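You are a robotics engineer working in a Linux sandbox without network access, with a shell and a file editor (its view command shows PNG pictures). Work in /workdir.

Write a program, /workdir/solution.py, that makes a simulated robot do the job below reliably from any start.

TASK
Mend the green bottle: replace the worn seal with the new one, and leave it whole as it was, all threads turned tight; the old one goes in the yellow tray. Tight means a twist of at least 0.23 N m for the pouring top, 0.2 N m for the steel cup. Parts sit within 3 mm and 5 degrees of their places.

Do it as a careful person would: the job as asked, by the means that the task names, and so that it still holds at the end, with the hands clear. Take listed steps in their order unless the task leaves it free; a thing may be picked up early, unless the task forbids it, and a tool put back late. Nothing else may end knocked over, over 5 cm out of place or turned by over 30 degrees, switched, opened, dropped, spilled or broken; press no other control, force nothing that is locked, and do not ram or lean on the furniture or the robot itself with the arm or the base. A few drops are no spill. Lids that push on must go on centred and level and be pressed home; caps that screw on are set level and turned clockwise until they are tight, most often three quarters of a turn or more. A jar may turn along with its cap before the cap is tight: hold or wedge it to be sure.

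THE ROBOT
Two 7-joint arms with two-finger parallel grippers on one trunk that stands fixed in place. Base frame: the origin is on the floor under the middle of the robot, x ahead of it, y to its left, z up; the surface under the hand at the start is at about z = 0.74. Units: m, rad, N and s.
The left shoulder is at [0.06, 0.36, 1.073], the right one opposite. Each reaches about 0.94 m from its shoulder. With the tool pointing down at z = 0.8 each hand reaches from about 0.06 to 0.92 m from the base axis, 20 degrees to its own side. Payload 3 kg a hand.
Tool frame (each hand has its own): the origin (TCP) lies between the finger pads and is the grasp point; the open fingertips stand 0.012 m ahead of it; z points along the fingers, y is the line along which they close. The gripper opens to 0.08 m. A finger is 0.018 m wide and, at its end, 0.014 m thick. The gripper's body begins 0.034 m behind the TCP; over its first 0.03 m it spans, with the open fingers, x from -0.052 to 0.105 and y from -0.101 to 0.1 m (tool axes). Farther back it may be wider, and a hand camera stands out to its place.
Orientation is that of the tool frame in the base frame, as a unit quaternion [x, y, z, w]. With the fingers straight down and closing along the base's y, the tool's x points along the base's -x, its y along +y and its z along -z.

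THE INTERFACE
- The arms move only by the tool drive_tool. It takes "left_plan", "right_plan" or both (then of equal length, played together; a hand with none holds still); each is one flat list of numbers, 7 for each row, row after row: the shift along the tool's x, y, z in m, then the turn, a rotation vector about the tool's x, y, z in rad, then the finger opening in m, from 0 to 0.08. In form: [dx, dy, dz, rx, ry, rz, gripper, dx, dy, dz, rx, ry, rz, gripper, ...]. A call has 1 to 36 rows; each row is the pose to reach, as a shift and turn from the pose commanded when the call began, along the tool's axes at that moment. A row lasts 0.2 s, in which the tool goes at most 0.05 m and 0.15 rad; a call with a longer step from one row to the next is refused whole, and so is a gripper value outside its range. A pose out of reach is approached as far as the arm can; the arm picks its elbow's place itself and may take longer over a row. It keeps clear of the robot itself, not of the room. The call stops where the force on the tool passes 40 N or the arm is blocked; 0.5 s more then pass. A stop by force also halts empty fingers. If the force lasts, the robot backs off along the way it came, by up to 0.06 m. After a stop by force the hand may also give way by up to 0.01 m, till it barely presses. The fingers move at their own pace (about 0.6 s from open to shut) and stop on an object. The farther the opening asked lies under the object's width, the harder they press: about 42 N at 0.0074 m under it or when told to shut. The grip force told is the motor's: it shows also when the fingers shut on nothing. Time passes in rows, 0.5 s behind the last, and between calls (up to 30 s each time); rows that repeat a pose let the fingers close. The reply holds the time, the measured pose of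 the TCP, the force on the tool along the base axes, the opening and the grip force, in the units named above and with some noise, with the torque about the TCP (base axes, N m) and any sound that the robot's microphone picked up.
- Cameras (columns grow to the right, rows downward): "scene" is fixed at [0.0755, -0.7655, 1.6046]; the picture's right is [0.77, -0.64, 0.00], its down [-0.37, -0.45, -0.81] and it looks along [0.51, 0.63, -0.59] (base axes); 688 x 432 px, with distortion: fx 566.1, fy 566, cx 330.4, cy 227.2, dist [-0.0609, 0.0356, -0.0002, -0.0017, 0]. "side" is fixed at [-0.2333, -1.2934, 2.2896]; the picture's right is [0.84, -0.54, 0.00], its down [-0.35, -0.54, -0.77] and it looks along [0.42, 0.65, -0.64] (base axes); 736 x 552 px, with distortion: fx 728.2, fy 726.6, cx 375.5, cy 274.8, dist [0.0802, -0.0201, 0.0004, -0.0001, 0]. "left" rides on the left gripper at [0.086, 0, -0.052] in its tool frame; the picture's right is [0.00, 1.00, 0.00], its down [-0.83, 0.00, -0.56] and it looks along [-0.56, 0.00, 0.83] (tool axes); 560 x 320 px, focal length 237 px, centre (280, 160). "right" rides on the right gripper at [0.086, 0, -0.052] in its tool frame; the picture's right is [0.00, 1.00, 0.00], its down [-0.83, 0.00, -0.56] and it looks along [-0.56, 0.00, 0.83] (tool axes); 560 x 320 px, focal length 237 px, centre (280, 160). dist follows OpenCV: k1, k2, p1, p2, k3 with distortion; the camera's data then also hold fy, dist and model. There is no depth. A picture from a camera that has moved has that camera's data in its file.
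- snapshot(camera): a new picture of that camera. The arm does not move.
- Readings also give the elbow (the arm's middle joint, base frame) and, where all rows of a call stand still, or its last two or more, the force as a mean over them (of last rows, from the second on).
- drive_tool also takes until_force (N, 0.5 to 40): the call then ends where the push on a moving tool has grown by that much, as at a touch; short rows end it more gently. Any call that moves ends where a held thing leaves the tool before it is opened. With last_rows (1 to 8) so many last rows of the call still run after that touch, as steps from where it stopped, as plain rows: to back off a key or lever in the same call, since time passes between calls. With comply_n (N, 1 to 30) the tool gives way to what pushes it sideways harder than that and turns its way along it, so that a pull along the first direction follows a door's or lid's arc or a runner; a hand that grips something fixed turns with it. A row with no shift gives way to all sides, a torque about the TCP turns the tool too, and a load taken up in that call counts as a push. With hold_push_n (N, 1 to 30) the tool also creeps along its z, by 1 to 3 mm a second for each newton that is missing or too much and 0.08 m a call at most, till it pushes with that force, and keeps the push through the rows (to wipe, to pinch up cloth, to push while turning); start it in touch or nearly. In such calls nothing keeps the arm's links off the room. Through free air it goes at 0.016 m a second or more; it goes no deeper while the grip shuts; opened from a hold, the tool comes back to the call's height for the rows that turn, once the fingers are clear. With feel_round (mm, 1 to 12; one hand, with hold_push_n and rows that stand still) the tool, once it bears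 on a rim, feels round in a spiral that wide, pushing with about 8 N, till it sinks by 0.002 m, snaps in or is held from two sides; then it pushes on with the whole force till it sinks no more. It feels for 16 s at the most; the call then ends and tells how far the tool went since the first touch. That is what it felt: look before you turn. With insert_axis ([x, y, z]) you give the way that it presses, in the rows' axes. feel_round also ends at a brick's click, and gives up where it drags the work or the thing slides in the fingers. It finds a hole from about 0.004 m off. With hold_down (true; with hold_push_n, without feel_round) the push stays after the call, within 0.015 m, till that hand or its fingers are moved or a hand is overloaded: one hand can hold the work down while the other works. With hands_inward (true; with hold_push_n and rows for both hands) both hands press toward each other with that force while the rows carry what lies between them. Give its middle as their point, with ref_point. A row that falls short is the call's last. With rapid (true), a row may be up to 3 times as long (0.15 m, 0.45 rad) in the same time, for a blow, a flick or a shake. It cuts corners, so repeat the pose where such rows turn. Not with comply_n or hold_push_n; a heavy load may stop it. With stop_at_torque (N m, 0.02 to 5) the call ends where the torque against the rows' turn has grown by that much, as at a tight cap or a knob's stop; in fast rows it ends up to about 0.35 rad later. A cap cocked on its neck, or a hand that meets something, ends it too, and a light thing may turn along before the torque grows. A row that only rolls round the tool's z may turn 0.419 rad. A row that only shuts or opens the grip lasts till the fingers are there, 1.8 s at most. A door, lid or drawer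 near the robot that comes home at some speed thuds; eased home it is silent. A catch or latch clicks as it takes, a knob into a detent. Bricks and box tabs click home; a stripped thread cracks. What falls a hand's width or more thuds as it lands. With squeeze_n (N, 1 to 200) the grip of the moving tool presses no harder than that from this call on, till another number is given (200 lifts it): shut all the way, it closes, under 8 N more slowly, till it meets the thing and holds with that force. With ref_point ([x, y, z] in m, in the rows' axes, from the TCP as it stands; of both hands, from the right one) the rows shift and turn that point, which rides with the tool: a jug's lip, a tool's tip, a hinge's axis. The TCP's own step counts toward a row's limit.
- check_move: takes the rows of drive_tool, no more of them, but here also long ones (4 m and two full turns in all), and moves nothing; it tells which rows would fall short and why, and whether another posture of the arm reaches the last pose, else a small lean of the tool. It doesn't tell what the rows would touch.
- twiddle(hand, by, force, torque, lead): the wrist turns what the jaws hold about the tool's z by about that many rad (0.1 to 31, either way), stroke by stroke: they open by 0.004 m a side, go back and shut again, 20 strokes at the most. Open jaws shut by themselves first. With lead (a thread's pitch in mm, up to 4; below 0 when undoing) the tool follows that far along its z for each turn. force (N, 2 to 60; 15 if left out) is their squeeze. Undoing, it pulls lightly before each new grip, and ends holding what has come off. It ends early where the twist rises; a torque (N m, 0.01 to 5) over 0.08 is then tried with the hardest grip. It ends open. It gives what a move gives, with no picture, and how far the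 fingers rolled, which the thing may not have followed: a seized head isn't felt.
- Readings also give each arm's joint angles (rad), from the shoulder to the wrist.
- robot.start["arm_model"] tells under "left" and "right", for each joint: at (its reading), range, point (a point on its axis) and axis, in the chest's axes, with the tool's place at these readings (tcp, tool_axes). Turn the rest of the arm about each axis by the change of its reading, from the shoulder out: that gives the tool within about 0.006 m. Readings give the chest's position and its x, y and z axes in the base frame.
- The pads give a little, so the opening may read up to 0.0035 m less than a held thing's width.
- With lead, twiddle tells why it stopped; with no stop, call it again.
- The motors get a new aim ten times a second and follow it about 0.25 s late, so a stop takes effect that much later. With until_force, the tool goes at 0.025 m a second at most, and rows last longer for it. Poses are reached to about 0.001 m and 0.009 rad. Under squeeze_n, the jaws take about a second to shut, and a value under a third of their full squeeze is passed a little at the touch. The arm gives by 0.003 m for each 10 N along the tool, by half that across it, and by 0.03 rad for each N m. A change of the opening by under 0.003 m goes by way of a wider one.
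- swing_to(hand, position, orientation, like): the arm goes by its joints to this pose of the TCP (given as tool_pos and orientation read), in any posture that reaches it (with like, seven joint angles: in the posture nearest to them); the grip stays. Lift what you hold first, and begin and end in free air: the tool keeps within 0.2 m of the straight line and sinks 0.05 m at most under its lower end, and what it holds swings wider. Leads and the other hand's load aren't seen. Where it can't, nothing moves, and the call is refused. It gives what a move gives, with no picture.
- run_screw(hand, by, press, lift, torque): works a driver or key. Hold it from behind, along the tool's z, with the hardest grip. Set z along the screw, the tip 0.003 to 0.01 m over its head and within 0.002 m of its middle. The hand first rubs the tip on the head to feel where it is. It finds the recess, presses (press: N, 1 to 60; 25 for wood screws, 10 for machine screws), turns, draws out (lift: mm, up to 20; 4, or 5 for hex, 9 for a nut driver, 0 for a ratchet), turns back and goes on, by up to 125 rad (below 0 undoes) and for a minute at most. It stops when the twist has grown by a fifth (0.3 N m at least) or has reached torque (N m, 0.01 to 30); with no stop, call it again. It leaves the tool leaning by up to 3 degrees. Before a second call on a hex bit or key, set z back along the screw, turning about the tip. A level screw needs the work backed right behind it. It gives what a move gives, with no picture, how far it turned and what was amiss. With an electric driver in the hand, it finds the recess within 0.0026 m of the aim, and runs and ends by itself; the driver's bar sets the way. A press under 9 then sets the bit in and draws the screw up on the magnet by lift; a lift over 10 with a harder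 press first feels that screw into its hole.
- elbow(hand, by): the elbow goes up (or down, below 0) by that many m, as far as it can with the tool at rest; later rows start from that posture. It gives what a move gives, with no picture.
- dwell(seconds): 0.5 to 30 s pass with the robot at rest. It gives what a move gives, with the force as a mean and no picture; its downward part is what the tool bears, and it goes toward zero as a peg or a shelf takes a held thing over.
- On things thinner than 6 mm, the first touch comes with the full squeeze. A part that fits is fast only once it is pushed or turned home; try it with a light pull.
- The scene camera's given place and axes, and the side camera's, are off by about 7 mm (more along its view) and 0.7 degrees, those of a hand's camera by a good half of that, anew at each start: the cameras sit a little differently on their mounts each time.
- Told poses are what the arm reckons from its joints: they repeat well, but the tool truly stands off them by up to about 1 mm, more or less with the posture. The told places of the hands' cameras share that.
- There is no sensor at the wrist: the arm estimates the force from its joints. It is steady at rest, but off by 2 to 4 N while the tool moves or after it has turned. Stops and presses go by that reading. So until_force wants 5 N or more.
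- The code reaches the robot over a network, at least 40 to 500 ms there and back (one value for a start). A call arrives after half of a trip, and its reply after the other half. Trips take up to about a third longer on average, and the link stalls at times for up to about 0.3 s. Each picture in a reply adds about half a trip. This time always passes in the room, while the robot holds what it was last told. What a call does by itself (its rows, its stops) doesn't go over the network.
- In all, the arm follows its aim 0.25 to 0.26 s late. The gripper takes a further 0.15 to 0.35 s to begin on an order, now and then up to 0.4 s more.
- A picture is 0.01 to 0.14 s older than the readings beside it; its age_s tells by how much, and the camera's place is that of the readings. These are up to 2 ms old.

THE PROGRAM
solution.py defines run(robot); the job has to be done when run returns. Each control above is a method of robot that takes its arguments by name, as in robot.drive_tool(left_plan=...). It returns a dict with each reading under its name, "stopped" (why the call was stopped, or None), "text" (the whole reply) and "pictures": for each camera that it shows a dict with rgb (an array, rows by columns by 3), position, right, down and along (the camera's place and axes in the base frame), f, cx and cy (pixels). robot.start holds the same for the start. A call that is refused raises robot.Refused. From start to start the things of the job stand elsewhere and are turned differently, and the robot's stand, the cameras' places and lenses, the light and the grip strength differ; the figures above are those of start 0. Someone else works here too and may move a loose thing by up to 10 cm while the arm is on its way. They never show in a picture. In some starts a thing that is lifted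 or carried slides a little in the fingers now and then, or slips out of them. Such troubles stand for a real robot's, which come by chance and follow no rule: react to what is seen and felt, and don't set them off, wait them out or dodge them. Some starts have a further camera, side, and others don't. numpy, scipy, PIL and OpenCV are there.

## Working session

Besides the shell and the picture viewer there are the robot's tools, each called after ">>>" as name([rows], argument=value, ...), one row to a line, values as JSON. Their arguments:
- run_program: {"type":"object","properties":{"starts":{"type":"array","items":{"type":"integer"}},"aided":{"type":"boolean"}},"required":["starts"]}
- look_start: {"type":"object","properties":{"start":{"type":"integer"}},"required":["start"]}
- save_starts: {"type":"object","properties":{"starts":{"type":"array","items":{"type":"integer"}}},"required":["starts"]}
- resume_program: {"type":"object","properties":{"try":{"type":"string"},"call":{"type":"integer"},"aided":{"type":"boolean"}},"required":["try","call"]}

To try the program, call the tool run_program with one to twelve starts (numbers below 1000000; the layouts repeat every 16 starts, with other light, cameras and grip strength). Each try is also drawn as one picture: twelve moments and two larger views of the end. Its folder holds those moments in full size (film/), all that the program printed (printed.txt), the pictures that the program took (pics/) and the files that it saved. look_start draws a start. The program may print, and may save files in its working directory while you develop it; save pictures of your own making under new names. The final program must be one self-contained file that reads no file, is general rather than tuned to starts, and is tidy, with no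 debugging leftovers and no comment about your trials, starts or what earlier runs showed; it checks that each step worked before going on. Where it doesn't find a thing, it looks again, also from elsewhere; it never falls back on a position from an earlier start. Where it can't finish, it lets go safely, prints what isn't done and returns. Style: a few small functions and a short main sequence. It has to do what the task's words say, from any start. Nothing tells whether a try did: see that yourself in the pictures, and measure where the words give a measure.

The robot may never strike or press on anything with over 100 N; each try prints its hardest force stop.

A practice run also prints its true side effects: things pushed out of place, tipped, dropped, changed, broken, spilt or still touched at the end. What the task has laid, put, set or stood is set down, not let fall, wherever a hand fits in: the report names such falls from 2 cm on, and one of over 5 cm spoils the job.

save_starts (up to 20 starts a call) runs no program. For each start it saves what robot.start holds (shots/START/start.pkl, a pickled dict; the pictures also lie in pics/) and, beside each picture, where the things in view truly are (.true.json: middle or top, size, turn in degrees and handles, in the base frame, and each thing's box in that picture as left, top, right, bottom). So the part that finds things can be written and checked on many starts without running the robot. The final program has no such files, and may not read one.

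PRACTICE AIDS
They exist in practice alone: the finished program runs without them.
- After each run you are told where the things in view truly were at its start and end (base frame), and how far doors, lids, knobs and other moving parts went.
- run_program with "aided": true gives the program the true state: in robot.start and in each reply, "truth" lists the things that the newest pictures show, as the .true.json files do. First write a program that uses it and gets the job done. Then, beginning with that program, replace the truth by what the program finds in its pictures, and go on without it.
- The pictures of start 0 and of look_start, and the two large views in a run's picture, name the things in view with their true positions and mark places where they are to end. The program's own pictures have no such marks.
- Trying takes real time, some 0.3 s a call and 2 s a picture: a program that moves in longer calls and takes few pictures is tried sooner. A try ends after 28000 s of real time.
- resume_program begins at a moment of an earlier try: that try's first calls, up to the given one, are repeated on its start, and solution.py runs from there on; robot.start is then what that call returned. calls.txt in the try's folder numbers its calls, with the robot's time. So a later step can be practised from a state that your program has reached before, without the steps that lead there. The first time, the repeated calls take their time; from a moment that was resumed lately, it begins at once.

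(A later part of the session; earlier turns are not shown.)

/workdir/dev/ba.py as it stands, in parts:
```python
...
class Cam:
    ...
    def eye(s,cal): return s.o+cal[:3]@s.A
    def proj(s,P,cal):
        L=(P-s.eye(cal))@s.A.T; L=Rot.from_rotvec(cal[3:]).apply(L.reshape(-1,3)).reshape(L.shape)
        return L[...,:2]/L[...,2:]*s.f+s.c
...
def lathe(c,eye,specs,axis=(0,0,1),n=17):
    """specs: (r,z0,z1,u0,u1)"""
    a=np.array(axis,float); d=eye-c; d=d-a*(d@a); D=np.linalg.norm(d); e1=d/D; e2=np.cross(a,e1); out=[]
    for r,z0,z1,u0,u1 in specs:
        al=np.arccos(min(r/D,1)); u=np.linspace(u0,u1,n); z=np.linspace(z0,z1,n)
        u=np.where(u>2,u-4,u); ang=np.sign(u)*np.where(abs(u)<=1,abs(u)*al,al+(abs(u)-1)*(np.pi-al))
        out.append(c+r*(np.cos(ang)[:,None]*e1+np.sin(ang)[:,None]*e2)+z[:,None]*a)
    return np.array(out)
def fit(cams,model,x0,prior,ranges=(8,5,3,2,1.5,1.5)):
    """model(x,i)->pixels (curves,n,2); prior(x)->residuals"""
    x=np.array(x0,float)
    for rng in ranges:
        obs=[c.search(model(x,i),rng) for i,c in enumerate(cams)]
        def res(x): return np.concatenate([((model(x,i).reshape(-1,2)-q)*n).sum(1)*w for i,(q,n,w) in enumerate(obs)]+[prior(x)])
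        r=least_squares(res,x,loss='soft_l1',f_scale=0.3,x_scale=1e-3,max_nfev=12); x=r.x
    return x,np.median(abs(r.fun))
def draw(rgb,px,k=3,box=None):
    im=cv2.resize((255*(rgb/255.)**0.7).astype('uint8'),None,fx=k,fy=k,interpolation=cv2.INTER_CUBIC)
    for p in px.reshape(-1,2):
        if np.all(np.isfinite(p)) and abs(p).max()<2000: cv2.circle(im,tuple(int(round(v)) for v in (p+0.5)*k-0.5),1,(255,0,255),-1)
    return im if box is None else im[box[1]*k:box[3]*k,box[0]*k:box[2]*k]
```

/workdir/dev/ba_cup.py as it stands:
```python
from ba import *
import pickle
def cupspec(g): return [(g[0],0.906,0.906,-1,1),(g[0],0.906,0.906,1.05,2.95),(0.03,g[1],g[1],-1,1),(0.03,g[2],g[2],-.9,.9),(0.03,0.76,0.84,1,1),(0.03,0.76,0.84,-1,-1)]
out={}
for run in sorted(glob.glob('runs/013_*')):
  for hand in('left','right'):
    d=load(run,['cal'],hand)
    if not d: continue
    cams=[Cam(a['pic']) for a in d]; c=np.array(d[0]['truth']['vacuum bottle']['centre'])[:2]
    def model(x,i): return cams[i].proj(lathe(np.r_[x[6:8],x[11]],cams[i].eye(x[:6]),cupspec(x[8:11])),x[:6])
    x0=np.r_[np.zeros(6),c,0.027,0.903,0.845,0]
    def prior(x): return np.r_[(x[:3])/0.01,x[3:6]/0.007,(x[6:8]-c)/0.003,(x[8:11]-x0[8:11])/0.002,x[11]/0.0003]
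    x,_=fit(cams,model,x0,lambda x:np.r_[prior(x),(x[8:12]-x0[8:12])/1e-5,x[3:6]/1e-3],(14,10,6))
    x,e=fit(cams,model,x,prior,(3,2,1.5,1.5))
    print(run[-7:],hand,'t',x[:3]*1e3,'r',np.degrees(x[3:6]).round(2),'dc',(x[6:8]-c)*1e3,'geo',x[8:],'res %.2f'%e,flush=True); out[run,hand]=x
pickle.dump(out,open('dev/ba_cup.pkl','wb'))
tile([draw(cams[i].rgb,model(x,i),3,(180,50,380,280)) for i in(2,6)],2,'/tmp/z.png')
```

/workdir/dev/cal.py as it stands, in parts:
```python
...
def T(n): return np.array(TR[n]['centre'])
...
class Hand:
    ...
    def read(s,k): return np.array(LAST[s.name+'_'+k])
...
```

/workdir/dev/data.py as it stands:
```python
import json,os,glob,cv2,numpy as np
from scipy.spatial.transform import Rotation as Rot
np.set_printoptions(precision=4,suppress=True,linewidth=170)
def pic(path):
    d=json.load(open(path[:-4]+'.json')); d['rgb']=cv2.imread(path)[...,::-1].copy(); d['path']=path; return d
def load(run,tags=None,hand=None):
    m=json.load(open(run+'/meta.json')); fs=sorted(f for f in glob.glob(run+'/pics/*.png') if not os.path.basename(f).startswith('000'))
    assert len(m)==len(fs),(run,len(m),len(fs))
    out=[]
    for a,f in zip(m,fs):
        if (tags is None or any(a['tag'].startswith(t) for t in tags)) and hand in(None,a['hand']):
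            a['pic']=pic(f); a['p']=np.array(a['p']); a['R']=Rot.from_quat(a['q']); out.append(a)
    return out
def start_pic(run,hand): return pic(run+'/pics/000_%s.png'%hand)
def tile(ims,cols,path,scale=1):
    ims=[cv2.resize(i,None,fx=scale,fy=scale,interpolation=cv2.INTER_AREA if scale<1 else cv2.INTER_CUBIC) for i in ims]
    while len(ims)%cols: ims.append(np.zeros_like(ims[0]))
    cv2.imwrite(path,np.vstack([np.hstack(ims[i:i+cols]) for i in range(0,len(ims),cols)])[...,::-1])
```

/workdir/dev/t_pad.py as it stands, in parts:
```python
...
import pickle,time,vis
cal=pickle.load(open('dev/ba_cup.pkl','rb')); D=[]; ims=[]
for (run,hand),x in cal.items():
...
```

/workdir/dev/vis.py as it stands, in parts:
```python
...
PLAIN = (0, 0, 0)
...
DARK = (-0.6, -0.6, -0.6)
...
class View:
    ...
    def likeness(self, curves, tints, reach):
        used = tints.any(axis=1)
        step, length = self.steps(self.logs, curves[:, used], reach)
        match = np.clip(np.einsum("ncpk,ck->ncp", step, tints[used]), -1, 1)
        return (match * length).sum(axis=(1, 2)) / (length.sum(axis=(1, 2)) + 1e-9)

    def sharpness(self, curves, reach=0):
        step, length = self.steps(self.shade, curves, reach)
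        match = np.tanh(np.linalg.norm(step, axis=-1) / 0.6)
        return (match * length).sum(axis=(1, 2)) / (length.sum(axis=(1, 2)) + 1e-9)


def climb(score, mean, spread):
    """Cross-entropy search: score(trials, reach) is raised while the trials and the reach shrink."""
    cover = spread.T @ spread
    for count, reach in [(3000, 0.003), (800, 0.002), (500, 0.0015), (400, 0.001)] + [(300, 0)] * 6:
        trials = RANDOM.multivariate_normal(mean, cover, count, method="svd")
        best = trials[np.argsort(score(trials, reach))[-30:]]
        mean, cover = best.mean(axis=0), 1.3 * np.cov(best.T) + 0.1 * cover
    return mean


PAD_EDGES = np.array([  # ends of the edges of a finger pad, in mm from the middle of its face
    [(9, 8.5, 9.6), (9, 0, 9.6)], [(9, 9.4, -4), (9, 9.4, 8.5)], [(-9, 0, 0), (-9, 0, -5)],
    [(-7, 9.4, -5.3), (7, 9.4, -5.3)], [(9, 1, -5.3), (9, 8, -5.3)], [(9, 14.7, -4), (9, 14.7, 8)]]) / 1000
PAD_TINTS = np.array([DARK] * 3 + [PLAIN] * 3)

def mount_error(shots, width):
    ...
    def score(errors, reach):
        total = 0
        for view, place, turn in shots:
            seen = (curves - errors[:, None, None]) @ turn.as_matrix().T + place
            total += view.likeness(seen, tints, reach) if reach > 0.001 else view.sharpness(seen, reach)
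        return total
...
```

View /tmp/z.png

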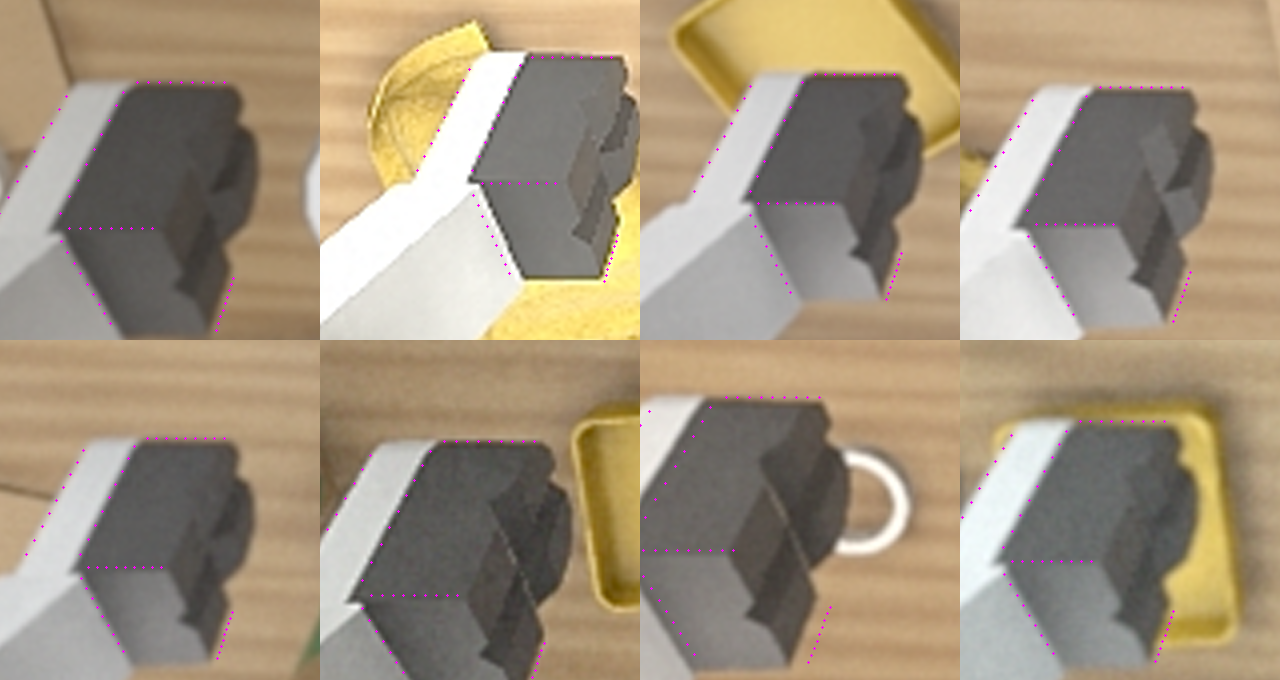

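```bash
cd /workdir && cat > dev/ba_pad2.py <<'E'
from ba import *
import pickle,vis
cal=pickle.load(open('dev/ba_cup.pkl','rb')); G=[];D=[]
def edges(g): return np.array([[(9,8.5,9.6),(9,0,9.6)],[(9,9.4,-4),(9,9.4,8.5)],[(-9,g[0],0),(-9,g[0],-5)],[(-7,g[1],-5.3),(7,g[1],-5.3)],[(9,1,g[2]),(9,8,g[2])],[(9,g[3],-4),(9,g[3],8)],[(-9,1,g[4]),(-9,8,g[4])]])/1000
for (run,hand),xs in cal.items():
    d=load(run,['survey'],hand); cams=[Cam(a['pic']) for a in d]
    def model(x,i):
        E=edges(x[6:]*1e3); e=np.linspace(E[:,0],E[:,1],9,axis=1)+[0,0.04,0]; cur=np.concatenate([e,e*[1,-1,1]])
        return cams[i].proj(cur@d[i]['R'].as_matrix().T+d[i]['p'],x[:6])
    x0=np.r_[xs[:6],0.0005,0.0092,-0.0053,0.0147,-0.0053]
    pr=lambda x:np.r_[(x[3:6]-xs[3:6])/0.003,(x[6:]-x0[6:])/0.001]
    x,e=fit(cams,model,x0,pr,(5,3,2,1.5,1.5))
    print(run[-7:],hand,d[0]['w'],(x-x0)[:3]*1e3,np.degrees(x[3:6]).round(2),x[6:]*1e3,'%.2f'%e); G.append(x[6:]); D.append((x-x0)[:3])
print(np.median(G,0)*1e3,np.std(G,0)*1e3,np.mean(D,0)*1e3,np.std(D,0)*1e3)
E
OMP_NUM_THREADS=1 python3 dev/ba_pad2.py
```

```text
start16 left 0.0799 [ 0.2915 -0.3919  0.857 ] [-0.13  0.05  0.15] [ 0.4315  8.6094 -5.1071 14.4778 -5.1981] 0.28
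start16 right 0.0799 [1.3189 0.2071 0.0569] [-0.16 -0.02  0.1 ] [ 0.1837  8.5532 -5.7087 14.3145 -5.3432] 0.23
start17 left 0.0801 [-0.1462  0.0747  1.215 ] [-0.1   0.23  0.24] [ 0.4064  8.8191 -5.2876 14.5874 -5.3603] 0.27
start17 right 0.0801 [ 0.0033 -0.7393  0.318 ] [-0.21  0.43  0.1 ] [ 0.3387  8.77   -5.3738 14.4626 -5.492 ] 0.16
start18 left 0.08 [ 0.341  -0.2645  1.589 ] [-0.23 -0.1  -0.06] [ 0.4222  8.6472 -5.2945 14.5936 -5.1431] 0.22
start19 left 0.0799 [-0.1044  0.1352 -0.5603] [-0.19 -0.08 -0.11] [ 0.3345  9.0957 -5.825  14.4219 -5.4108] 0.35
start19 right 0.0799 [-1.3602 -1.2243 -0.7638] [-0.22 -0.11  0.09] [ 0.3133  8.9114 -5.3039 14.4205 -5.3074] 0.26
start20 left 0.0799 [ 0.1043 -0.1778  0.7338] [-0.4   0.15  0.15] [ 0.4377  8.7039 -5.0814 14.6258 -5.3905] 0.21
start20 right 0.0799 [ 0.8684 -0.5694 -0.3772] [ 0.09 -0.02  0.  ] [ 0.4394  8.47   -5.569  14.4824 -4.9844] 0.32
start21 left 0.08 [-0.3761  0.5747  0.1388] [-0.19  0.63  0.39] [ 0.2667  9.1616 -5.517  14.5555 -5.2437] 0.21
start21 right 0.08 [-1.4296  0.0237  0.1806] [ 0.19 -0.07 -0.12] [ 0.293   8.3237 -5.6893 14.4309 -4.9669] 0.18
start23 left 0.0799 [ 0.3632  0.2577 -0.1757] [-0.33 -0.09  0.01] [ 0.2831  8.9983 -5.1496 14.524  -5.5041] 0.31
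start23 right 0.0799 [0.132  1.373  0.2458] [ 0.48 -0.08  0.08] [ 0.345   8.1663 -5.6282 14.4244 -5.4083] 0.33
start24 left 0.08 [-0.3843  0.233   0.7629] [ 0.22 -0.27 -0.29] [ 0.5077  8.8299 -5.661  14.5812 -5.4403] 0.27
start26 left 0.08 [-0.2341  0.5626  0.5788] [-0.08  0.23  0.2 ] [ 0.2356  8.7931 -5.5018 14.3914 -5.1604] 0.21
start26 right 0.08 [-1.6766  0.9952 -0.0213] [ 0.01 -0.8  -0.22] [ 0.3367  9.1279 -5.6783 14.4576 -5.4399] 0.23
start27 left 0.0799 [-0.446   0.0606  0.1198] [-0.18  0.38  0.03] [ 0.2935  8.7918 -5.4235 14.5146 -5.2802] 0.21
start27 right 0.0799 [-1.0448 -1.4308  0.055 ] [ 0.02 -0.04  0.07] [ 0.1929  8.3798 -5.1892 14.2823 -5.0215] 0.21
start28 left 0.0799 [-0.3153 -0.3251  0.4504] [-0.06  0.01 -0.07] [ 0.3725  8.6839 -5.2943 14.7003 -5.2766] 0.12
start29 left 0.0801 [-0.4393 -0.2312 -0.06  ] [0.1  0.24 0.29] [ 0.4632  8.4034 -5.4987 14.4036 -5.3007] 0.19
start29 right 0.0801 [ 0.233  -1.3738 -1.581 ] [0.06 0.42 0.05] [ 0.3952  8.2132 -5.1676 14.363  -5.1057] 0.30
[ 0.3387  8.7039 -5.4235 14.4626 -5.3007] [0.0862 0.2825 0.2181 0.1024 0.1584] [-0.2048 -0.1062  0.1792] [0.7136 0.6968 0.6736]
```

```bash
cd /workdir && python3 - <<'E'
s=open('dev/vis.py').read()
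s=s.replace("""    [(9, 8.5, 9.6), (9, 0, 9.6)], [(9, 9.4, -4), (9, 9.4, 8.5)], [(-9, 0, 0), (-9, 0, -5)],
    [(-7, 9.4, -5.3), (7, 9.4, -5.3)], [(9, 1, -5.3), (9, 8, -5.3)], [(9, 14.7, -4), (9, 14.7, 8)]]) / 1000
PAD_TINTS = np.array([DARK] * 3 + [PLAIN] * 3)""","""    [(9, 8.5, 9.6), (9, 0, 9.6)], [(9, 9.4, -4), (9, 9.4, 8.5)], [(-9, 0.35, 0), (-9, 0.35, -5)],
    [(-7, 8.7, -5.3), (7, 8.7, -5.3)], [(9, 1, -5.4), (9, 8, -5.4)], [(9, 14.5, -4), (9, 14.5, 8)],
    [(-9, 1, -5.3), (-9, 8, -5.3)]]) / 1000
PAD_TINTS = np.array([DARK] * 4 + [PLAIN] * 3)""")
s=s.replace("""    for count, reach in [(3000, 0.003), (800, 0.002), (500, 0.0015), (400, 0.001)] + [(300, 0)] * 6:""","""    for count, reach in [(4000, 0.002), (1500, 0.0015), (800, 0.001), (500, 0.0007)] + [(300, 0)] * 7:""")
s=s.replace("1.3 * np.cov(best.T) + 0.1 * cover","1.2 * np.cov(best.T) + 0.2 * cover")
s=s.replace("total += view.likeness(seen, tints, reach) if reach > 0.001 else view.sharpness(seen, reach)","total += view.sharpness(seen, reach) + (view.likeness(seen, tints, reach) if reach else 0)")
open('dev/vis.py','w').write(s)
E
cat > dev/t_pad.py <<'E'
from ba import *
import pickle,time,vis
D=[]; ims=[]; out={}
for run in sorted(glob.glob('runs/01[23]_*')):
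  for hand in('left','right'):
    d=load(run,['survey'],hand); t=time.time(); sh=[(vis.View(a['pic']),a['p'],a['R']) for a in d]
    es=np.array([vis.mount_error(sh,0.08) for k in range(2)]+[vis.mount_error(sh[:1],0.08),vis.mount_error(sh[1:2],0.08)]); e=es[0]; out[run,hand]=e
    c=Cam(d[1]['pic']); a=d[1]
    edge=np.linspace(vis.PAD_EDGES[:,0],vis.PAD_EDGES[:,1],9,axis=1)+[0,0.04,0]; cur=np.concatenate([edge,edge*[1,-1,1]])-e
    W=cur@a['R'].as_matrix().T+a['p']
    print(run[-7:],hand,e*1e3,'spread',abs(es-e).max(1)[1:]*1e3,'%.2f %.2f'%(sh[1][0].sharpness(W[None])[0],sh[1][0].likeness(W[None],np.concatenate([vis.PAD_TINTS]*2),0.001)[0]))
    im=draw(c.rgb,c.proj(W,np.zeros(6)),2); ims.append(np.hstack([im[430:620,250:420],im[430:620,700:870]]))
pickle.dump(out,open('dev/mount.pkl','wb')); tile(ims[12:32],4,'/tmp/z.png')
E
OMP_NUM_THREADS=1 python3 dev/t_pad.py
```

```text
_start0 left [-0.3956  0.4096  4.6242] spread [0.0007 0.2414 0.6536] 0.58 0.03
_start0 right [ 1.9254 -4.1112 -4.0222] spread [0.0051 0.1611 0.214 ] 0.75 0.01
start14 left [ 2.4785  0.5013 -1.5574] spread [0.0033 0.4196 0.4419] 0.66 -0.00
start14 right [ 0.4993 -4.0634 -3.9528] spread [0.0017 0.2746 0.1761] 0.74 -0.02
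start15 left [-2.0521  3.5263  4.3345] spread [0.009  0.0827 0.1003] 0.79 -0.01
start15 right [ 9.3565 -2.9384 -4.3442] spread [0.0025 0.5428 0.4999] 0.65 -0.09
_start2 left [ 1.8998 -2.8915  1.8646] spread [0.0023 0.2393 0.2554] 0.72 0.00
_start2 right [-0.6374  1.2778  0.3353] spread [0.0034 0.459  0.6092] 0.71 0.09
_start6 left [-1.3361 -2.6646  0.2087] spread [0.0054 0.1927 0.3077] 0.70 -0.03
_start6 right [-4.9859 -0.0197  4.114 ] spread [0.0046 0.2084 0.2105] 0.78 -0.05
_start9 left [-2.6535  1.2144  2.0647] spread [0.0035 0.354  0.2792] 0.70 0.03
_start9 right [2.0592 0.294  1.5716] spread [0.0016 0.274  0.2607] 0.69 0.02
start16 left [-0.4955 -1.1869  2.5652] spread [0.0047 0.2962 0.1225] 0.70 -0.00
start16 right [ 4.8052 -3.3413 -7.0347] spread [0.0043 0.3357 0.3873] 0.71 0.01
start17 left [ 5.494  -1.1218 -3.7224] spread [0.0032 0.5053 0.184 ] 0.70 -0.01
start17 right [ 4.7017  1.3333 -1.3215] spread [0.0072 0.1361 0.4248] 0.70 -0.04
start18 left [ 9.6254  3.7075 -4.058 ] spread [0.0109 0.214  0.5166] 0.66 -0.01
start18 right [-0.1337  1.8962  2.1478] spread [0.001  0.2965 0.512 ] 0.64 -0.00
start19 left [-3.0948 -2.2755  5.232 ] spread [0.0038 0.3249 0.6251] 0.63 -0.03
start19 right [-7.2278 -0.4115  4.5164] spread [0.0049 0.2239 0.7392] 0.44 0.09
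start20 left [1.5467 2.0665 0.4237] spread [0.0023 0.4852 0.2526] 0.64 -0.05
start20 right [ 2.1257  1.9311 -3.1022] spread [0.0037 0.5254 0.3624] 0.62 -0.06
start21 left [-3.3928  1.1839  3.4844] spread [0.001  0.4994 0.9464] 0.57 -0.10
start21 right [ 3.5118 -4.5888  3.4089] spread [0.0054 0.4276 0.2862] 0.73 -0.01
start23 left [-2.0624  5.4256  2.3403] spread [0.0024 0.4993 0.333 ] 0.68 -0.02
start23 right [-5.7849 -0.1192 -0.6397] spread [0.0049 0.5085 0.1793] 0.66 -0.04
start24 left [-1.6786 -1.2269 -3.0125] spread [0.0034 0.3209 0.2955] 0.74 -0.05
start24 right [2.1054 0.1195 3.6665] spread [0.0058 0.4039 0.7217] 0.53 0.00
start26 left [ 0.4032 -3.8809  4.9734] spread [0.0006 0.3597 0.0757] 0.75 -0.11
start26 right [-3.0032 -2.0899  3.8576] spread [0.0037 0.9645 0.3099] 0.63 -0.05
start27 left [ 3.9726 -0.1797  2.1902] spread [0.0028 0.1513 0.197 ] 0.77 0.01
start27 right [ 3.6052  0.9412 -8.1257] spread [0.0052 0.2022 0.3089] 0.78 -0.02
start28 left [ 4.8648  0.7332 -2.0105] spread [0.0022 0.4203 0.3876] 0.67 -0.02
start28 right [-0.7554  0.6124 -3.8603] spread [0.0031 0.2378 0.3777] 0.69 0.00
start29 left [-2.3401  2.3049  8.9095] spread [0.0029 0.59   0.3885] 0.68 -0.06
start29 right [-0.4485  2.8011 -2.3215] spread [0.004  0.1397 1.0009] 0.54 -0.04
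```

View /tmp/z.png

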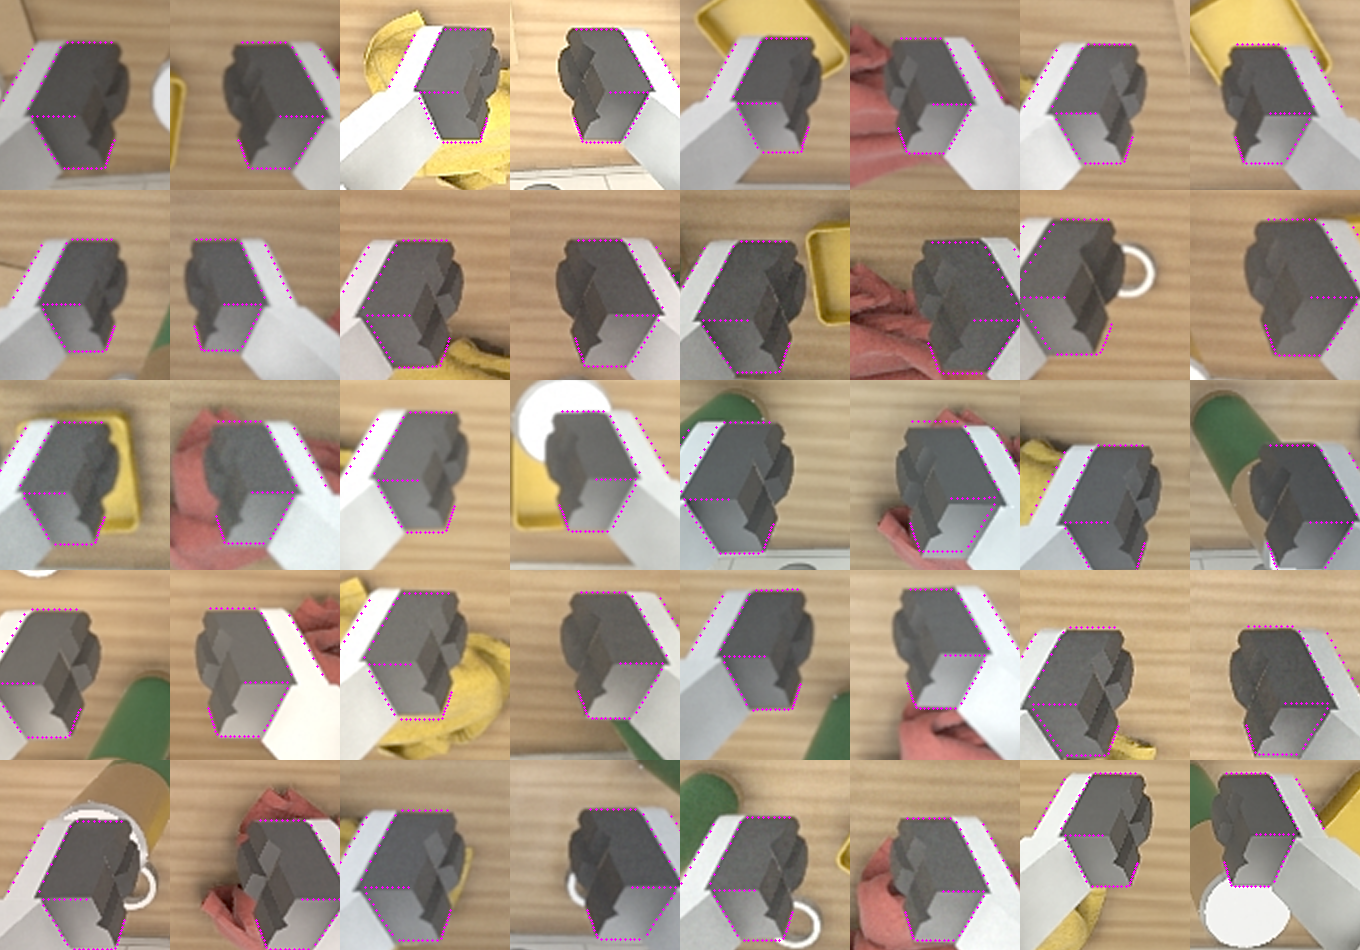

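```bash
cd /workdir && python3 - <<'E'
import pickle,numpy as np
from scipy.spatial.transform import Rotation as Rot
np.set_printoptions(precision=5,suppress=True)
for s in (0,3,7,12):
    d=pickle.load(open('shots/%d/start.pkl'%s,'rb'))
    for h in('left','right'):
        p=d['pictures'][h]; R=Rot.from_quat(d[h+'_orientation']).as_matrix(); A=np.array([p[k] for k in('right','down','along')])
        print(s,h,(np.array(p['position'])-d[h+'_tool_pos'])@R,(A@R).ravel(),p['f'],p['cx'],p['cy'],p['rgb'].shape)
print(d['left_orientation'],p['position'],p['down'],type(p['position']),[k for k in d])
E
```

```text
0 left [ 0.0864 -0.0002 -0.0524] [ 0.0003  1.     -0.0002 -0.8254  0.0001 -0.5646 -0.5646  0.0003  0.8254] 236.7 280.0 160.0 (320, 560, 3)
0 right [ 0.0868  0.0016 -0.0512] [-0.0002  1.     -0.0001 -0.8257 -0.0001 -0.564  -0.564   0.      0.8257] 236.7 280.0 160.0 (320, 560, 3)
3 left [ 0.0867   0.00027 -0.0521 ] [-0.0011   1.      -0.0013  -0.827   -0.00165 -0.5622  -0.5622   0.00048
  0.827  ] 236.7 280.0 160.0 (320, 560, 3)
3 right [ 0.0856   0.00067 -0.0514 ] [-0.001    1.      -0.0015  -0.8273  -0.00165 -0.5618  -0.5618   0.00068
  0.8273 ] 236.7 280.0 160.0 (320, 560, 3)
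7 left [ 0.0864  -0.00023 -0.0523 ] [-0.0001   1.      -0.0005  -0.8268  -0.00045 -0.5626  -0.5626   0.00037
  0.8268 ] 236.7 280.0 160.0 (320, 560, 3)
7 right [ 0.0873  -0.00103 -0.05147] [ 0.0008   1.      -0.0006  -0.82703  0.00035 -0.56215 -0.56215  0.00097
  0.82703] 236.7 280.0 160.0 (320, 560, 3)
12 left [ 0.0866  0.0001 -0.0522] [-0.0009  1.      0.0007 -0.8264 -0.0004 -0.5629 -0.5629 -0.0011  0.8264] 236.7 280.0 160.0 (320, 560, 3)
12 right [ 0.0867  0.0012 -0.0514] [-0.0014  1.     -0.0002 -0.8268 -0.0013 -0.5626 -0.5626 -0.0007  0.8268] 236.7 280.0 160.0 (320, 560, 3)
[0.0, 1.0, 0.0, 0.0] [ 0.4576 -0.2226  1.1452] [ 0.8268 -0.0013  0.5626] <class 'numpy.ndarray'> ['stopped', 'text', 'time_s', 'left_tool_pos', 'left_orientation', 'left_ft_force', 'left_wrist_torque', 'left_grip_width', 'left_grip_force', 'left_joint angles', 'left_elbow', 'right_tool_pos', 'right_orientation', 'right_ft_force', 'right_wrist_torque', 'right_grip_width', 'right_grip_force', 'right_joint angles', 'right_elbow', 'chest position', 'chest axes', 'pictures', 'arm_model']
```

```bash
cd /workdir && cat > /tmp/z.py <<'E'
import sys; sys.path.insert(0,'dev')
from data import *
for run in sorted(glob.glob('runs/01[23]_*'))[:12]:
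  for h in('left','right'):
    X=[]
    for a in load(run,None,h):
        p=a['pic']; R=a['R'].as_matrix(); A=np.array([p[k] for k in('right','down','along')])@R
        X.append(np.r_[(np.array(p['position'])-a['p'])@R*1e3,np.degrees([np.arctan2(-A[2,0],A[2,2]),A[2,1],A[1,1]])])
    print(run[-7:],h,len(X),np.median(X,0).round(2),np.std(X,0).round(2),abs(X-np.median(X,0)).max(0).round(2))
E
python3 /tmp/z.py
```

```text
_start0 left 33 [ 86.55  -0.38 -52.24  34.22   0.07  -0.08] [0.34 0.24 0.22 0.05 0.07 0.06] [0.89 0.49 0.65 0.14 0.18 0.11]
_start0 right 15 [ 86.02  -0.23 -51.04  34.27   0.05   0.05] [0.52 0.96 0.41 0.09 0.1  0.13] [0.98 2.16 0.83 0.21 0.37 0.47]
start14 left 33 [ 86.07  -0.3  -52.26  34.2   -0.04   0.05] [0.38 0.31 0.26 0.07 0.06 0.05] [1.07 1.   0.78 0.24 0.23 0.13]
start14 right 15 [ 85.82  -1.58 -52.12  34.19  -0.     0.01] [1.24 1.16 0.6  0.08 0.08 0.08] [2.59 2.78 1.37 0.21 0.2  0.27]
start15 left 19 [ 86.77   0.09 -52.29  34.19   0.02   0.02] [0.4  0.29 0.37 0.05 0.07 0.05] [0.98 0.66 1.02 0.1  0.13 0.14]
start15 right 15 [ 85.     1.06 -51.2   34.18  -0.06   0.01] [0.43 0.83 0.33 0.06 0.12 0.05] [0.76 1.36 0.76 0.12 0.23 0.13]
_start2 left 2 [ 86.11  -0.22 -52.34  34.21  -0.08   0.02] [0.01 0.29 0.14 0.01 0.02 0.  ] [0.01 0.29 0.14 0.01 0.02 0.  ]
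_start2 right 7 [ 87.2   -1.02 -52.36  34.16  -0.05   0.11] [0.57 0.48 0.51 0.09 0.06 0.13] [1.08 0.95 1.18 0.22 0.08 0.27]
_start6 left 33 [ 86.02   0.15 -52.12  34.28  -0.01  -0.05] [0.27 0.25 0.32 0.07 0.09 0.06] [0.58 0.55 0.66 0.22 0.22 0.23]
_start6 right 15 [ 85.73  -0.71 -52.62  34.29   0.03  -0.02] [1.01 0.36 1.   0.07 0.09 0.07] [1.97 0.72 1.64 0.16 0.22 0.21]
_start9 left 33 [ 86.3    0.34 -52.2   34.2    0.03   0.01] [0.27 0.27 0.3  0.06 0.06 0.05] [0.69 0.75 0.85 0.14 0.19 0.11]
_start9 right 15 [ 85.8    0.3  -52.78  34.21   0.03   0.03] [0.39 0.95 0.69 0.05 0.04 0.05] [0.85 2.   1.8  0.11 0.1  0.08]
start16 left 12 [ 86.08  -0.07 -52.19  34.18   0.03   0.03] [0.34 0.28 0.25 0.06 0.06 0.09] [0.63 0.62 0.6  0.13 0.15 0.2 ]
start16 right 12 [ 86.72  -1.42 -51.27  34.25   0.1    0.03] [0.79 1.03 0.24 0.09 0.1  0.08] [1.25 2.67 0.52 0.3  0.27 0.19]
start17 left 12 [ 86.43   0.22 -52.05  34.16   0.07   0.07] [0.46 0.42 0.41 0.07 0.1  0.15] [0.95 1.4  0.98 0.18 0.22 0.41]
start17 right 12 [ 85.5   -0.2  -51.53  34.18   0.09   0.  ] [0.84 0.44 0.37 0.1  0.09 0.11] [1.91 0.86 0.78 0.18 0.21 0.25]
start18 left 12 [ 86.2   -0.15 -52.12  34.22  -0.03  -0.03] [0.21 0.33 0.44 0.05 0.1  0.11] [0.41 0.63 0.78 0.1  0.18 0.32]
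start18 right 3 [ 86.56  -1.23 -51.26  34.16  -0.18  -0.02] [0.34 0.57 0.3  0.09 0.11 0.09] [0.47 1.21 0.6  0.15 0.2  0.15]
start19 left 12 [ 86.43   0.08 -52.14  34.2    0.06   0.05] [0.31 0.36 0.28 0.07 0.06 0.08] [0.75 0.62 0.72 0.12 0.15 0.23]
start19 right 12 [ 85.37   0.75 -51.21  34.22  -0.     0.02] [0.67 1.19 0.22 0.07 0.05 0.05] [1.53 2.39 0.55 0.15 0.1  0.11]
start20 left 12 [ 86.25   0.08 -52.08  34.22  -0.03  -0.07] [0.31 0.19 0.27 0.05 0.11 0.13] [0.51 0.42 0.62 0.11 0.31 0.33]
start20 right 12 [ 85.85  -0.69 -51.28  34.22  -0.05  -0.1 ] [0.98 0.77 0.4  0.06 0.12 0.14] [2.08 2.49 0.86 0.15 0.25 0.29]
start21 left 12 [ 86.82  -0.09 -52.08  34.19   0.    -0.02] [0.26 0.59 0.5  0.06 0.11 0.17] [0.43 1.   1.29 0.16 0.22 0.38]
start21 right 12 [ 85.98   0.81 -51.23  34.19  -0.02  -0.03] [0.82 0.89 0.44 0.1  0.12 0.15] [1.39 2.36 0.84 0.19 0.26 0.39]
```

```bash
cd /workdir && python3 - <<'E'
s=open('dev/data.py').read()
s=s.replace("a['R']=Rot.from_quat(a['q']); out.append(a)","""a['R']=Rot.from_quat(a['q']); out.append(a)
            if not os.environ.get('TOLD'):
                k=np.radians(34.2); A=np.array([[0,1,0],[-np.cos(k),0,-np.sin(k)],[-np.sin(k),0,np.cos(k)]])@a['R'].as_matrix().T
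                a['pic'].update(position=a['p']+a['R'].apply([0.0863,0,-0.0522]),right=A[0],down=A[1],along=A[2])""")
open('dev/data.py','w').write(s)
E
OMP_NUM_THREADS=1 python3 dev/ba_cup.py; OMP_NUM_THREADS=1 python3 dev/ba_pad2.py
```

```text
start16 left t [-1.4859 -0.2869  1.8918] r [-0.2   0.02 -0.02] dc [ 0.7556 -0.3466] geo [0.0274 0.9021 0.8471 0.    ] res 0.21
start16 right t [-4.9886 -0.2629 -7.4745] r [-0.21 -0.09 -0.06] dc [-0.1957  0.098 ] geo [0.0271 0.9027 0.8477 0.    ] res 0.20
start17 left t [-0.3629 -2.7669 -6.9353] r [0.04 0.25 0.06] dc [ 0.5319 -0.3837] geo [0.0273 0.9021 0.8475 0.    ] res 0.29
start17 right t [ 1.7623 -2.4515 -3.327 ] r [-0.19  0.25  0.14] dc [ 0.1962 -0.2362] geo [ 0.0273  0.9022  0.8474 -0.    ] res 0.28
start18 left t [  3.0744  -5.0266 -10.1881] r [-0.26 -0.08 -0.03] dc [ 0.0369 -0.3981] geo [0.0274 0.902  0.8467 0.    ] res 0.30
start19 left t [-2.0063 -0.5769  6.1892] r [-0.1  -0.09 -0.05] dc [0.4845 0.2681] geo [0.0272 0.9026 0.8478 0.    ] res 0.20
start19 right t [0.866  4.2313 9.1668] r [-0.15 -0.04 -0.01] dc [-0.2821  0.1496] geo [0.0272 0.9024 0.8475 0.    ] res 0.19
start20 left t [ 2.0587 -0.8213 -1.0918] r [-0.49  0.11  0.19] dc [0.0066 0.5411] geo [ 0.0274  0.9019  0.8472 -0.    ] res 0.26
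start20 right t [ 0.5966 -1.65   -2.4625] r [ 0.72 -0.11 -0.06] dc [0.3738 1.0425] geo [ 0.0275  0.9017  0.8482 -0.    ] res 0.30
start21 left t [2.33   0.1958 5.1262] r [-0.28  0.73  0.27] dc [ 0.2985 -0.0326] geo [0.0272 0.9025 0.8474 0.    ] res 0.21
start21 right t [-3.5076 -5.5526  1.8247] r [ 0.14 -0.1  -0.16] dc [0.1723 1.2154] geo [0.0272 0.9028 0.8478 0.    ] res 0.34
start23 left t [ 3.9684 -0.2708  1.8383] r [-0.03 -0.31 -0.02] dc [ 0.1609 -0.0563] geo [0.0275 0.9017 0.8479 0.    ] res 0.21
start23 right t [-0.6355  2.3341  3.9769] r [0.69 0.18 0.11] dc [ 0.1839 -0.1313] geo [ 0.0272  0.9025  0.8492 -0.    ] res 0.20
start24 left t [-1.3219  2.032  -1.7764] r [ 0.42 -0.36 -0.08] dc [-0.1347 -0.1639] geo [ 0.0274  0.902   0.8481 -0.    ] res 0.21
start26 left t [-3.4894 -3.4754  3.339 ] r [-0.08  0.24  0.27] dc [0.6557 0.2505] geo [0.0272 0.9023 0.8475 0.    ] res 0.29
start26 right t [-1.3966 -0.9584  5.6461] r [-0.06 -0.11 -0.22] dc [0.0263 0.0619] geo [0.0271 0.9025 0.8475 0.    ] res 0.24
start27 left t [ 1.1912 -3.7559 -0.5075] r [-0.42  0.48  0.16] dc [ 0.6816 -0.4669] geo [ 0.0272  0.9026  0.8472 -0.    ] res 0.29
start27 right t [ 1.7798  2.8895 -6.7341] r [-0.33 -0.02  0.01] dc [ 0.3782 -0.2735] geo [0.027  0.9031 0.8473 0.    ] res 0.33
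start28 left t [ 0.7508 -2.8862 -5.0081] r [-0.05 -0.05 -0.06] dc [-0.3123 -0.422 ] geo [ 0.0274  0.9021  0.8474 -0.    ] res 0.23
start29 left t [ 3.6184 -3.7139  8.9293] r [0.29 0.5  0.15] dc [0.1675 0.0681] geo [0.0273 0.9022 0.8477 0.    ] res 0.21
start29 right t [3.6564 2.3988 1.438 ] r [0.08 0.45 0.09] dc [ 1.1895 -1.0335] geo [0.0271 0.9028 0.8481 0.    ] res 0.29
start16 left 0.0799 [0.0572 0.0919 0.4813] [-0.22  0.05  0.15] [ 0.4192  8.6592 -5.3689 14.545  -5.1708] 0.10
start16 right 0.0799 [ 0.0856  0.2416 -0.0059] [-0.22 -0.09  0.15] [ 0.1995  8.4537 -5.4252 14.3026 -5.1643] 0.11
start17 left 0.0801 [0.1622 0.2884 0.2353] [0.01 0.31 0.25] [ 0.3268  8.6095 -5.2915 14.5625 -5.2931] 0.10
start17 right 0.0801 [0.0683 0.1175 0.5056] [-0.23  0.27  0.14] [ 0.3298  8.661  -5.3109 14.4883 -5.3631] 0.10
start18 left 0.08 [ 0.2364 -0.3068  1.3408] [-0.27 -0.03 -0.01] [ 0.3751  8.5861 -5.2461 14.6229 -5.2351] 0.10
start19 left 0.0799 [ 0.1231  0.0237 -0.2027] [-0.1  -0.04 -0.18] [ 0.2859  8.8867 -5.5977 14.4105 -5.3745] 0.11
start19 right 0.0799 [-0.0263  0.0417  0.0394] [-0.2  -0.06  0.14] [ 0.3395  8.6757 -5.3422 14.4507 -5.1602] 0.11
start20 left 0.0799 [-0.0464  0.1441  0.2775] [-0.52  0.11  0.17] [ 0.4472  8.6159 -5.1996 14.6403 -5.2392] 0.15
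start20 right 0.0799 [0.1698 1.0429 0.1815] [ 0.46 -0.03  0.05] [ 0.4033  8.5317 -5.2141 14.5691 -5.1238] 0.10
start21 left 0.08 [-0.0351  0.1769 -0.086 ] [-0.3   0.68  0.26] [ 0.2652  8.7393 -5.4677 14.4475 -5.2966] 0.10
start21 right 0.08 [ 0.5191  0.1605 -0.0906] [ 0.13  0.06 -0.3 ] [ 0.2786  8.7498 -5.5159 14.4064 -5.258 ] 0.10
start23 left 0.0799 [0.1792 0.4872 1.3288] [-0.08 -0.3  -0.02] [ 0.3     8.6339 -5.2581 14.4879 -5.2942] 0.10
start23 right 0.0799 [ 0.0958  0.4425 -0.7029] [0.59 0.23 0.24] [ 0.3355  8.5383 -5.2538 14.4557 -5.173 ] 0.10
start24 left 0.08 [0.1516 0.2679 0.3878] [ 0.36 -0.29 -0.23] [ 0.4125  8.5069 -5.1385 14.5545 -5.0595] 0.17
start26 left 0.08 [-0.0525  0.3543  0.3877] [-0.13  0.24  0.08] [ 0.1961  8.9239 -5.5747 14.3639 -5.4527] 0.10
start26 right 0.08 [-0.0845  0.0173 -0.381 ] [-0.08 -0.1  -0.34] [ 0.3126  8.7963 -5.4175 14.4973 -5.3442] 0.10
start27 left 0.0799 [ 0.032   0.009  -0.3039] [-0.43  0.47  0.06] [ 0.3045  8.7275 -5.4221 14.5036 -5.311 ] 0.15
start27 right 0.0799 [-0.0121  0.0875 -0.7017] [-0.33 -0.03  0.04] [ 0.1915  8.3883 -5.3219 14.2911 -5.0053] 0.10
start28 left 0.0799 [0.1941 0.1369 0.6571] [-0.08 -0.04 -0.23] [ 0.4204  8.5955 -5.2689 14.608  -5.156 ] 0.10
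start29 left 0.0801 [-0.1029  0.613  -0.0304] [0.16 0.43 0.17] [ 0.3446  8.9024 -5.4206 14.4921 -5.4413] 0.11
start29 right 0.0801 [-0.1113  0.282  -0.9357] [ 0.05  0.45 -0.02] [ 0.18    8.5379 -5.3635 14.3439 -5.1796] 0.10
[ 0.3268  8.6339 -5.3422 14.4883 -5.2392] [0.0782 0.141  0.1197 0.0976 0.1149] [0.0763 0.2248 0.1134] [0.1429 0.2652 0.5706]
```

```bash
cd /workdir && OMP_NUM_THREADS=1 python3 dev/t_pad.py | awk '{print $1,$2,$(NF-4),$(NF-3),$(NF-2),$(NF-1)}' | column -c 200 | head -20; cat > dev/ba_geo.py <<'E'
from ba import *
import pickle
M=pickle.load(open('dev/mount.pkl','rb'))
def cal(run,a):
    c=Cam(a['pic']); return c,np.r_[c.A@a['R'].apply(M[run,a['hand']]),0,0,0]
specs={
 'ring':(lambda g:[(g[0],g[2],g[2],-1,1),(g[0],g[2],g[2],1.05,2.95),(g[1],g[2],g[2],-1,1),(g[1],g[2],g[2],1.05,2.95),(g[0],g[3],g[3],-.9,.9),(g[1],g[3],g[3],1.4,2.6)],[0.026,0.020,0.005,-0.005],'new seal',['put new seal','hover new seal','near new seal'],'left'),
 'top':(lambda g:[(g[0],.015,.015,-1,1),(g[0],.015,.015,1.3,2.7),(g[1],g[2],g[2],-1,1),(g[1],g[3],g[3],-.9,.9),(g[1],-.012,.01,1,1),(g[1],-.012,.01,-1,-1),(g[4],g[5],g[5],1.05,2.95),(g[4],.015,.015,-.9,.9)],[0.023,0.026,0.012,-0.015,0.009,0.017],'pouring top',['put pouring top','hover pouring top','near pouring top'],'left'),
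 'cup':(lambda g:[(g[0],.0255,.0255,-1,1),(g[0],.0255,.0255,1.2,2.8),(g[1],g[2],g[2],-1,1),(g[1],g[3],g[3],-.9,.9),(g[1],-.02,.02,1,1),(g[1],-.02,.02,-1,-1)],[0.0273,0.03,0.0218,-0.0255],'steel cup',['put steel cup','hover steel cup','near steel cup'],'left'),
 'neck':(lambda g:[(g[0],g[1],g[1],-1,1),(g[0],g[1],g[1],1.05,2.95),(g[2],g[1],g[1],-1,1),(g[2],g[1],g[1],1.2,2.8),(g[3],g[4],g[4],-1,1),(g[5],g[6],g[6],-.9,.9),(0.03,g[7],g[7],-.8,.8)],[0.015,0.0685,0.0175,0.0185,0.067,0.03,0.043,0.039],'vacuum bottle',['above worn','seal on'],None),
}
ims=[]
for k,(spec,g0,name,tags,hand) in specs.items():
  for run in sorted(glob.glob('runs/012_*')):
    d=load(run,tags,hand)
    if len(d)<2 or run[-2:]=='15': continue
    C=[cal(run,a) for a in d]; cams=[c for c,_ in C]; T=np.array([a['truth'][name]['centre'] for a in d]); n=len(g0)
    T[:,2]={'ring':0.745,'top':0.755,'cup':0.7655,'neck':0.8085}[k]
    def model(x,i): return cams[i].proj(lathe(T[i]+x[n+3*i:n+3*i+3],cams[i].eye(C[i][1]),spec(x)),C[i][1])
    x0=np.r_[g0,np.zeros(3*len(d))]; s=np.r_[[0.002]*n,[0.003,0.003,0.0003]*len(d)]
    x,e=fit(cams,model,x0,lambda x:(x-x0)/s*np.r_[[100]*n,[1]*(3*len(d))],(6,4))
    x,e=fit(cams,model,x,lambda x:(x-x0)/s,(5,3,2,1.5,1.5))
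    print(k,run[-7:],(x[:n]*1e3).round(2),(x[n:]*1e3).round(1),'%.2f'%e)
    if run[-2:]=='t9':
        for i in(0,len(d)-1):
            px=model(x,i); m=px.reshape(-1,2).mean(0).astype(int); m=np.clip(m,[110,110],[450,210]); ims.append(cv2.resize(draw(cams[i].rgb,px,3,(m[0]-110,m[1]-110,m[0]+110,m[1]+110)) if d[i]['hand']=='right' else draw(cams[i].rgb,px,4,(m[0]-65,m[1]-65,m[0]+65,m[1]+65)),(400,400),interpolation=cv2.INTER_AREA))
tile(ims,4,'/tmp/z.png')
E
OMP_NUM_THREADS=1 python3 dev/ba_geo.py
```

```text
ring _start0 [26.31 21.07  5.16 -4.51] [ 0.5  1.1 -0.   0.3  0.3  0.1] 0.13
ring start14 [26.42 21.01  5.24 -4.16] [ 0.4  0.1 -0.   0.7  0.1  0. ] 0.12
ring _start6 [26.06 20.57  6.71 -6.96] [-0.   1.3 -0.  -0.5  1.7  0. ] 0.20
ring _start9 [26.43 21.02  4.29 -5.39] [ 0.4  1.2  0.   0.   0.  -0.1] 0.20
top _start0 [ 22.33  25.11  12.18 -10.98   8.34  18.59] [ 0.6  2.5 -0.   0.4  3.   0.1  0.6  2.6 -1. ] 0.14
top start14 [ 22.48  25.15  11.9  -10.91   7.56  19.51] [ 0.1  1.9 -0.1  0.2  1.7  0.1  0.4  1.9 -1.2] 0.20
top _start6 [ 22.58  25.11  11.75 -10.99   7.9   19.26] [-0.3  1.4  0.   0.1  1.4  0.  -0.1  1.5 -1.4] 0.21
top _start9 [ 22.23  25.12  12.18 -11.17   7.78  19.19] [-0.2  4.  -0.1  0.2  4.   0.2 -0.2  3.3 -1.8] 0.20
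cup _start0 [ 27.04  30.05  22.35 -26.16] [ 0.2 -0.4 -0.   0.1  0.3  0.   0.1 -0.1  0. ] 0.11
cup start14 [ 27.11  29.97  21.92 -26.27] [ 0.1 -0.2 -0.   0.2  0.6 -0.   0.4  0.7  0. ] 0.10
cup _start6 [ 27.17  29.91  21.77 -25.8 ] [-0.   0.4 -0.1 -0.1 -0.5  0.1  0.4 -0.2  0. ] 0.10
cup _start9 [ 26.83  29.92  22.38 -27.23] [-0.   0.5 -0.1 -0.1  0.9  0.1 -0.3  0.9 -0.2] 0.14
neck _start0 [15.77 69.3  15.76 19.98 67.81 29.58 40.46 41.37] [ 1.2  0.6  0.2  1.  -0.3  0.   0.7  0.3 -0.   0.6 -0.9 -0.1] 0.22
neck start14 [15.92 68.47 15.92 19.1  68.43 30.06 46.41 40.18] [-0.3 -1.5 -0.  -0.2 -0.6  0.2 -0.7 -0.1 -0.8 -0.5  0.3  0.2] 0.26
neck _start6 [15.7  68.33 15.67 20.05 66.97 30.08 40.46 40.18] [ 0.2  0.5  0.3 -0.3  1.2 -0.1 -0.7 -0.6 -0.1 -0.7  0.3  0.1] 0.22
neck _start9 [15.86 68.02 15.85 19.01 67.98 29.94 39.84 40.05] [ 0.3  0.4 -0.3 -0.8 -0.2  0.5  0.7  0.7 -0.9 -0.1  0.5  0.5] 0.28bash: column: command not found
```

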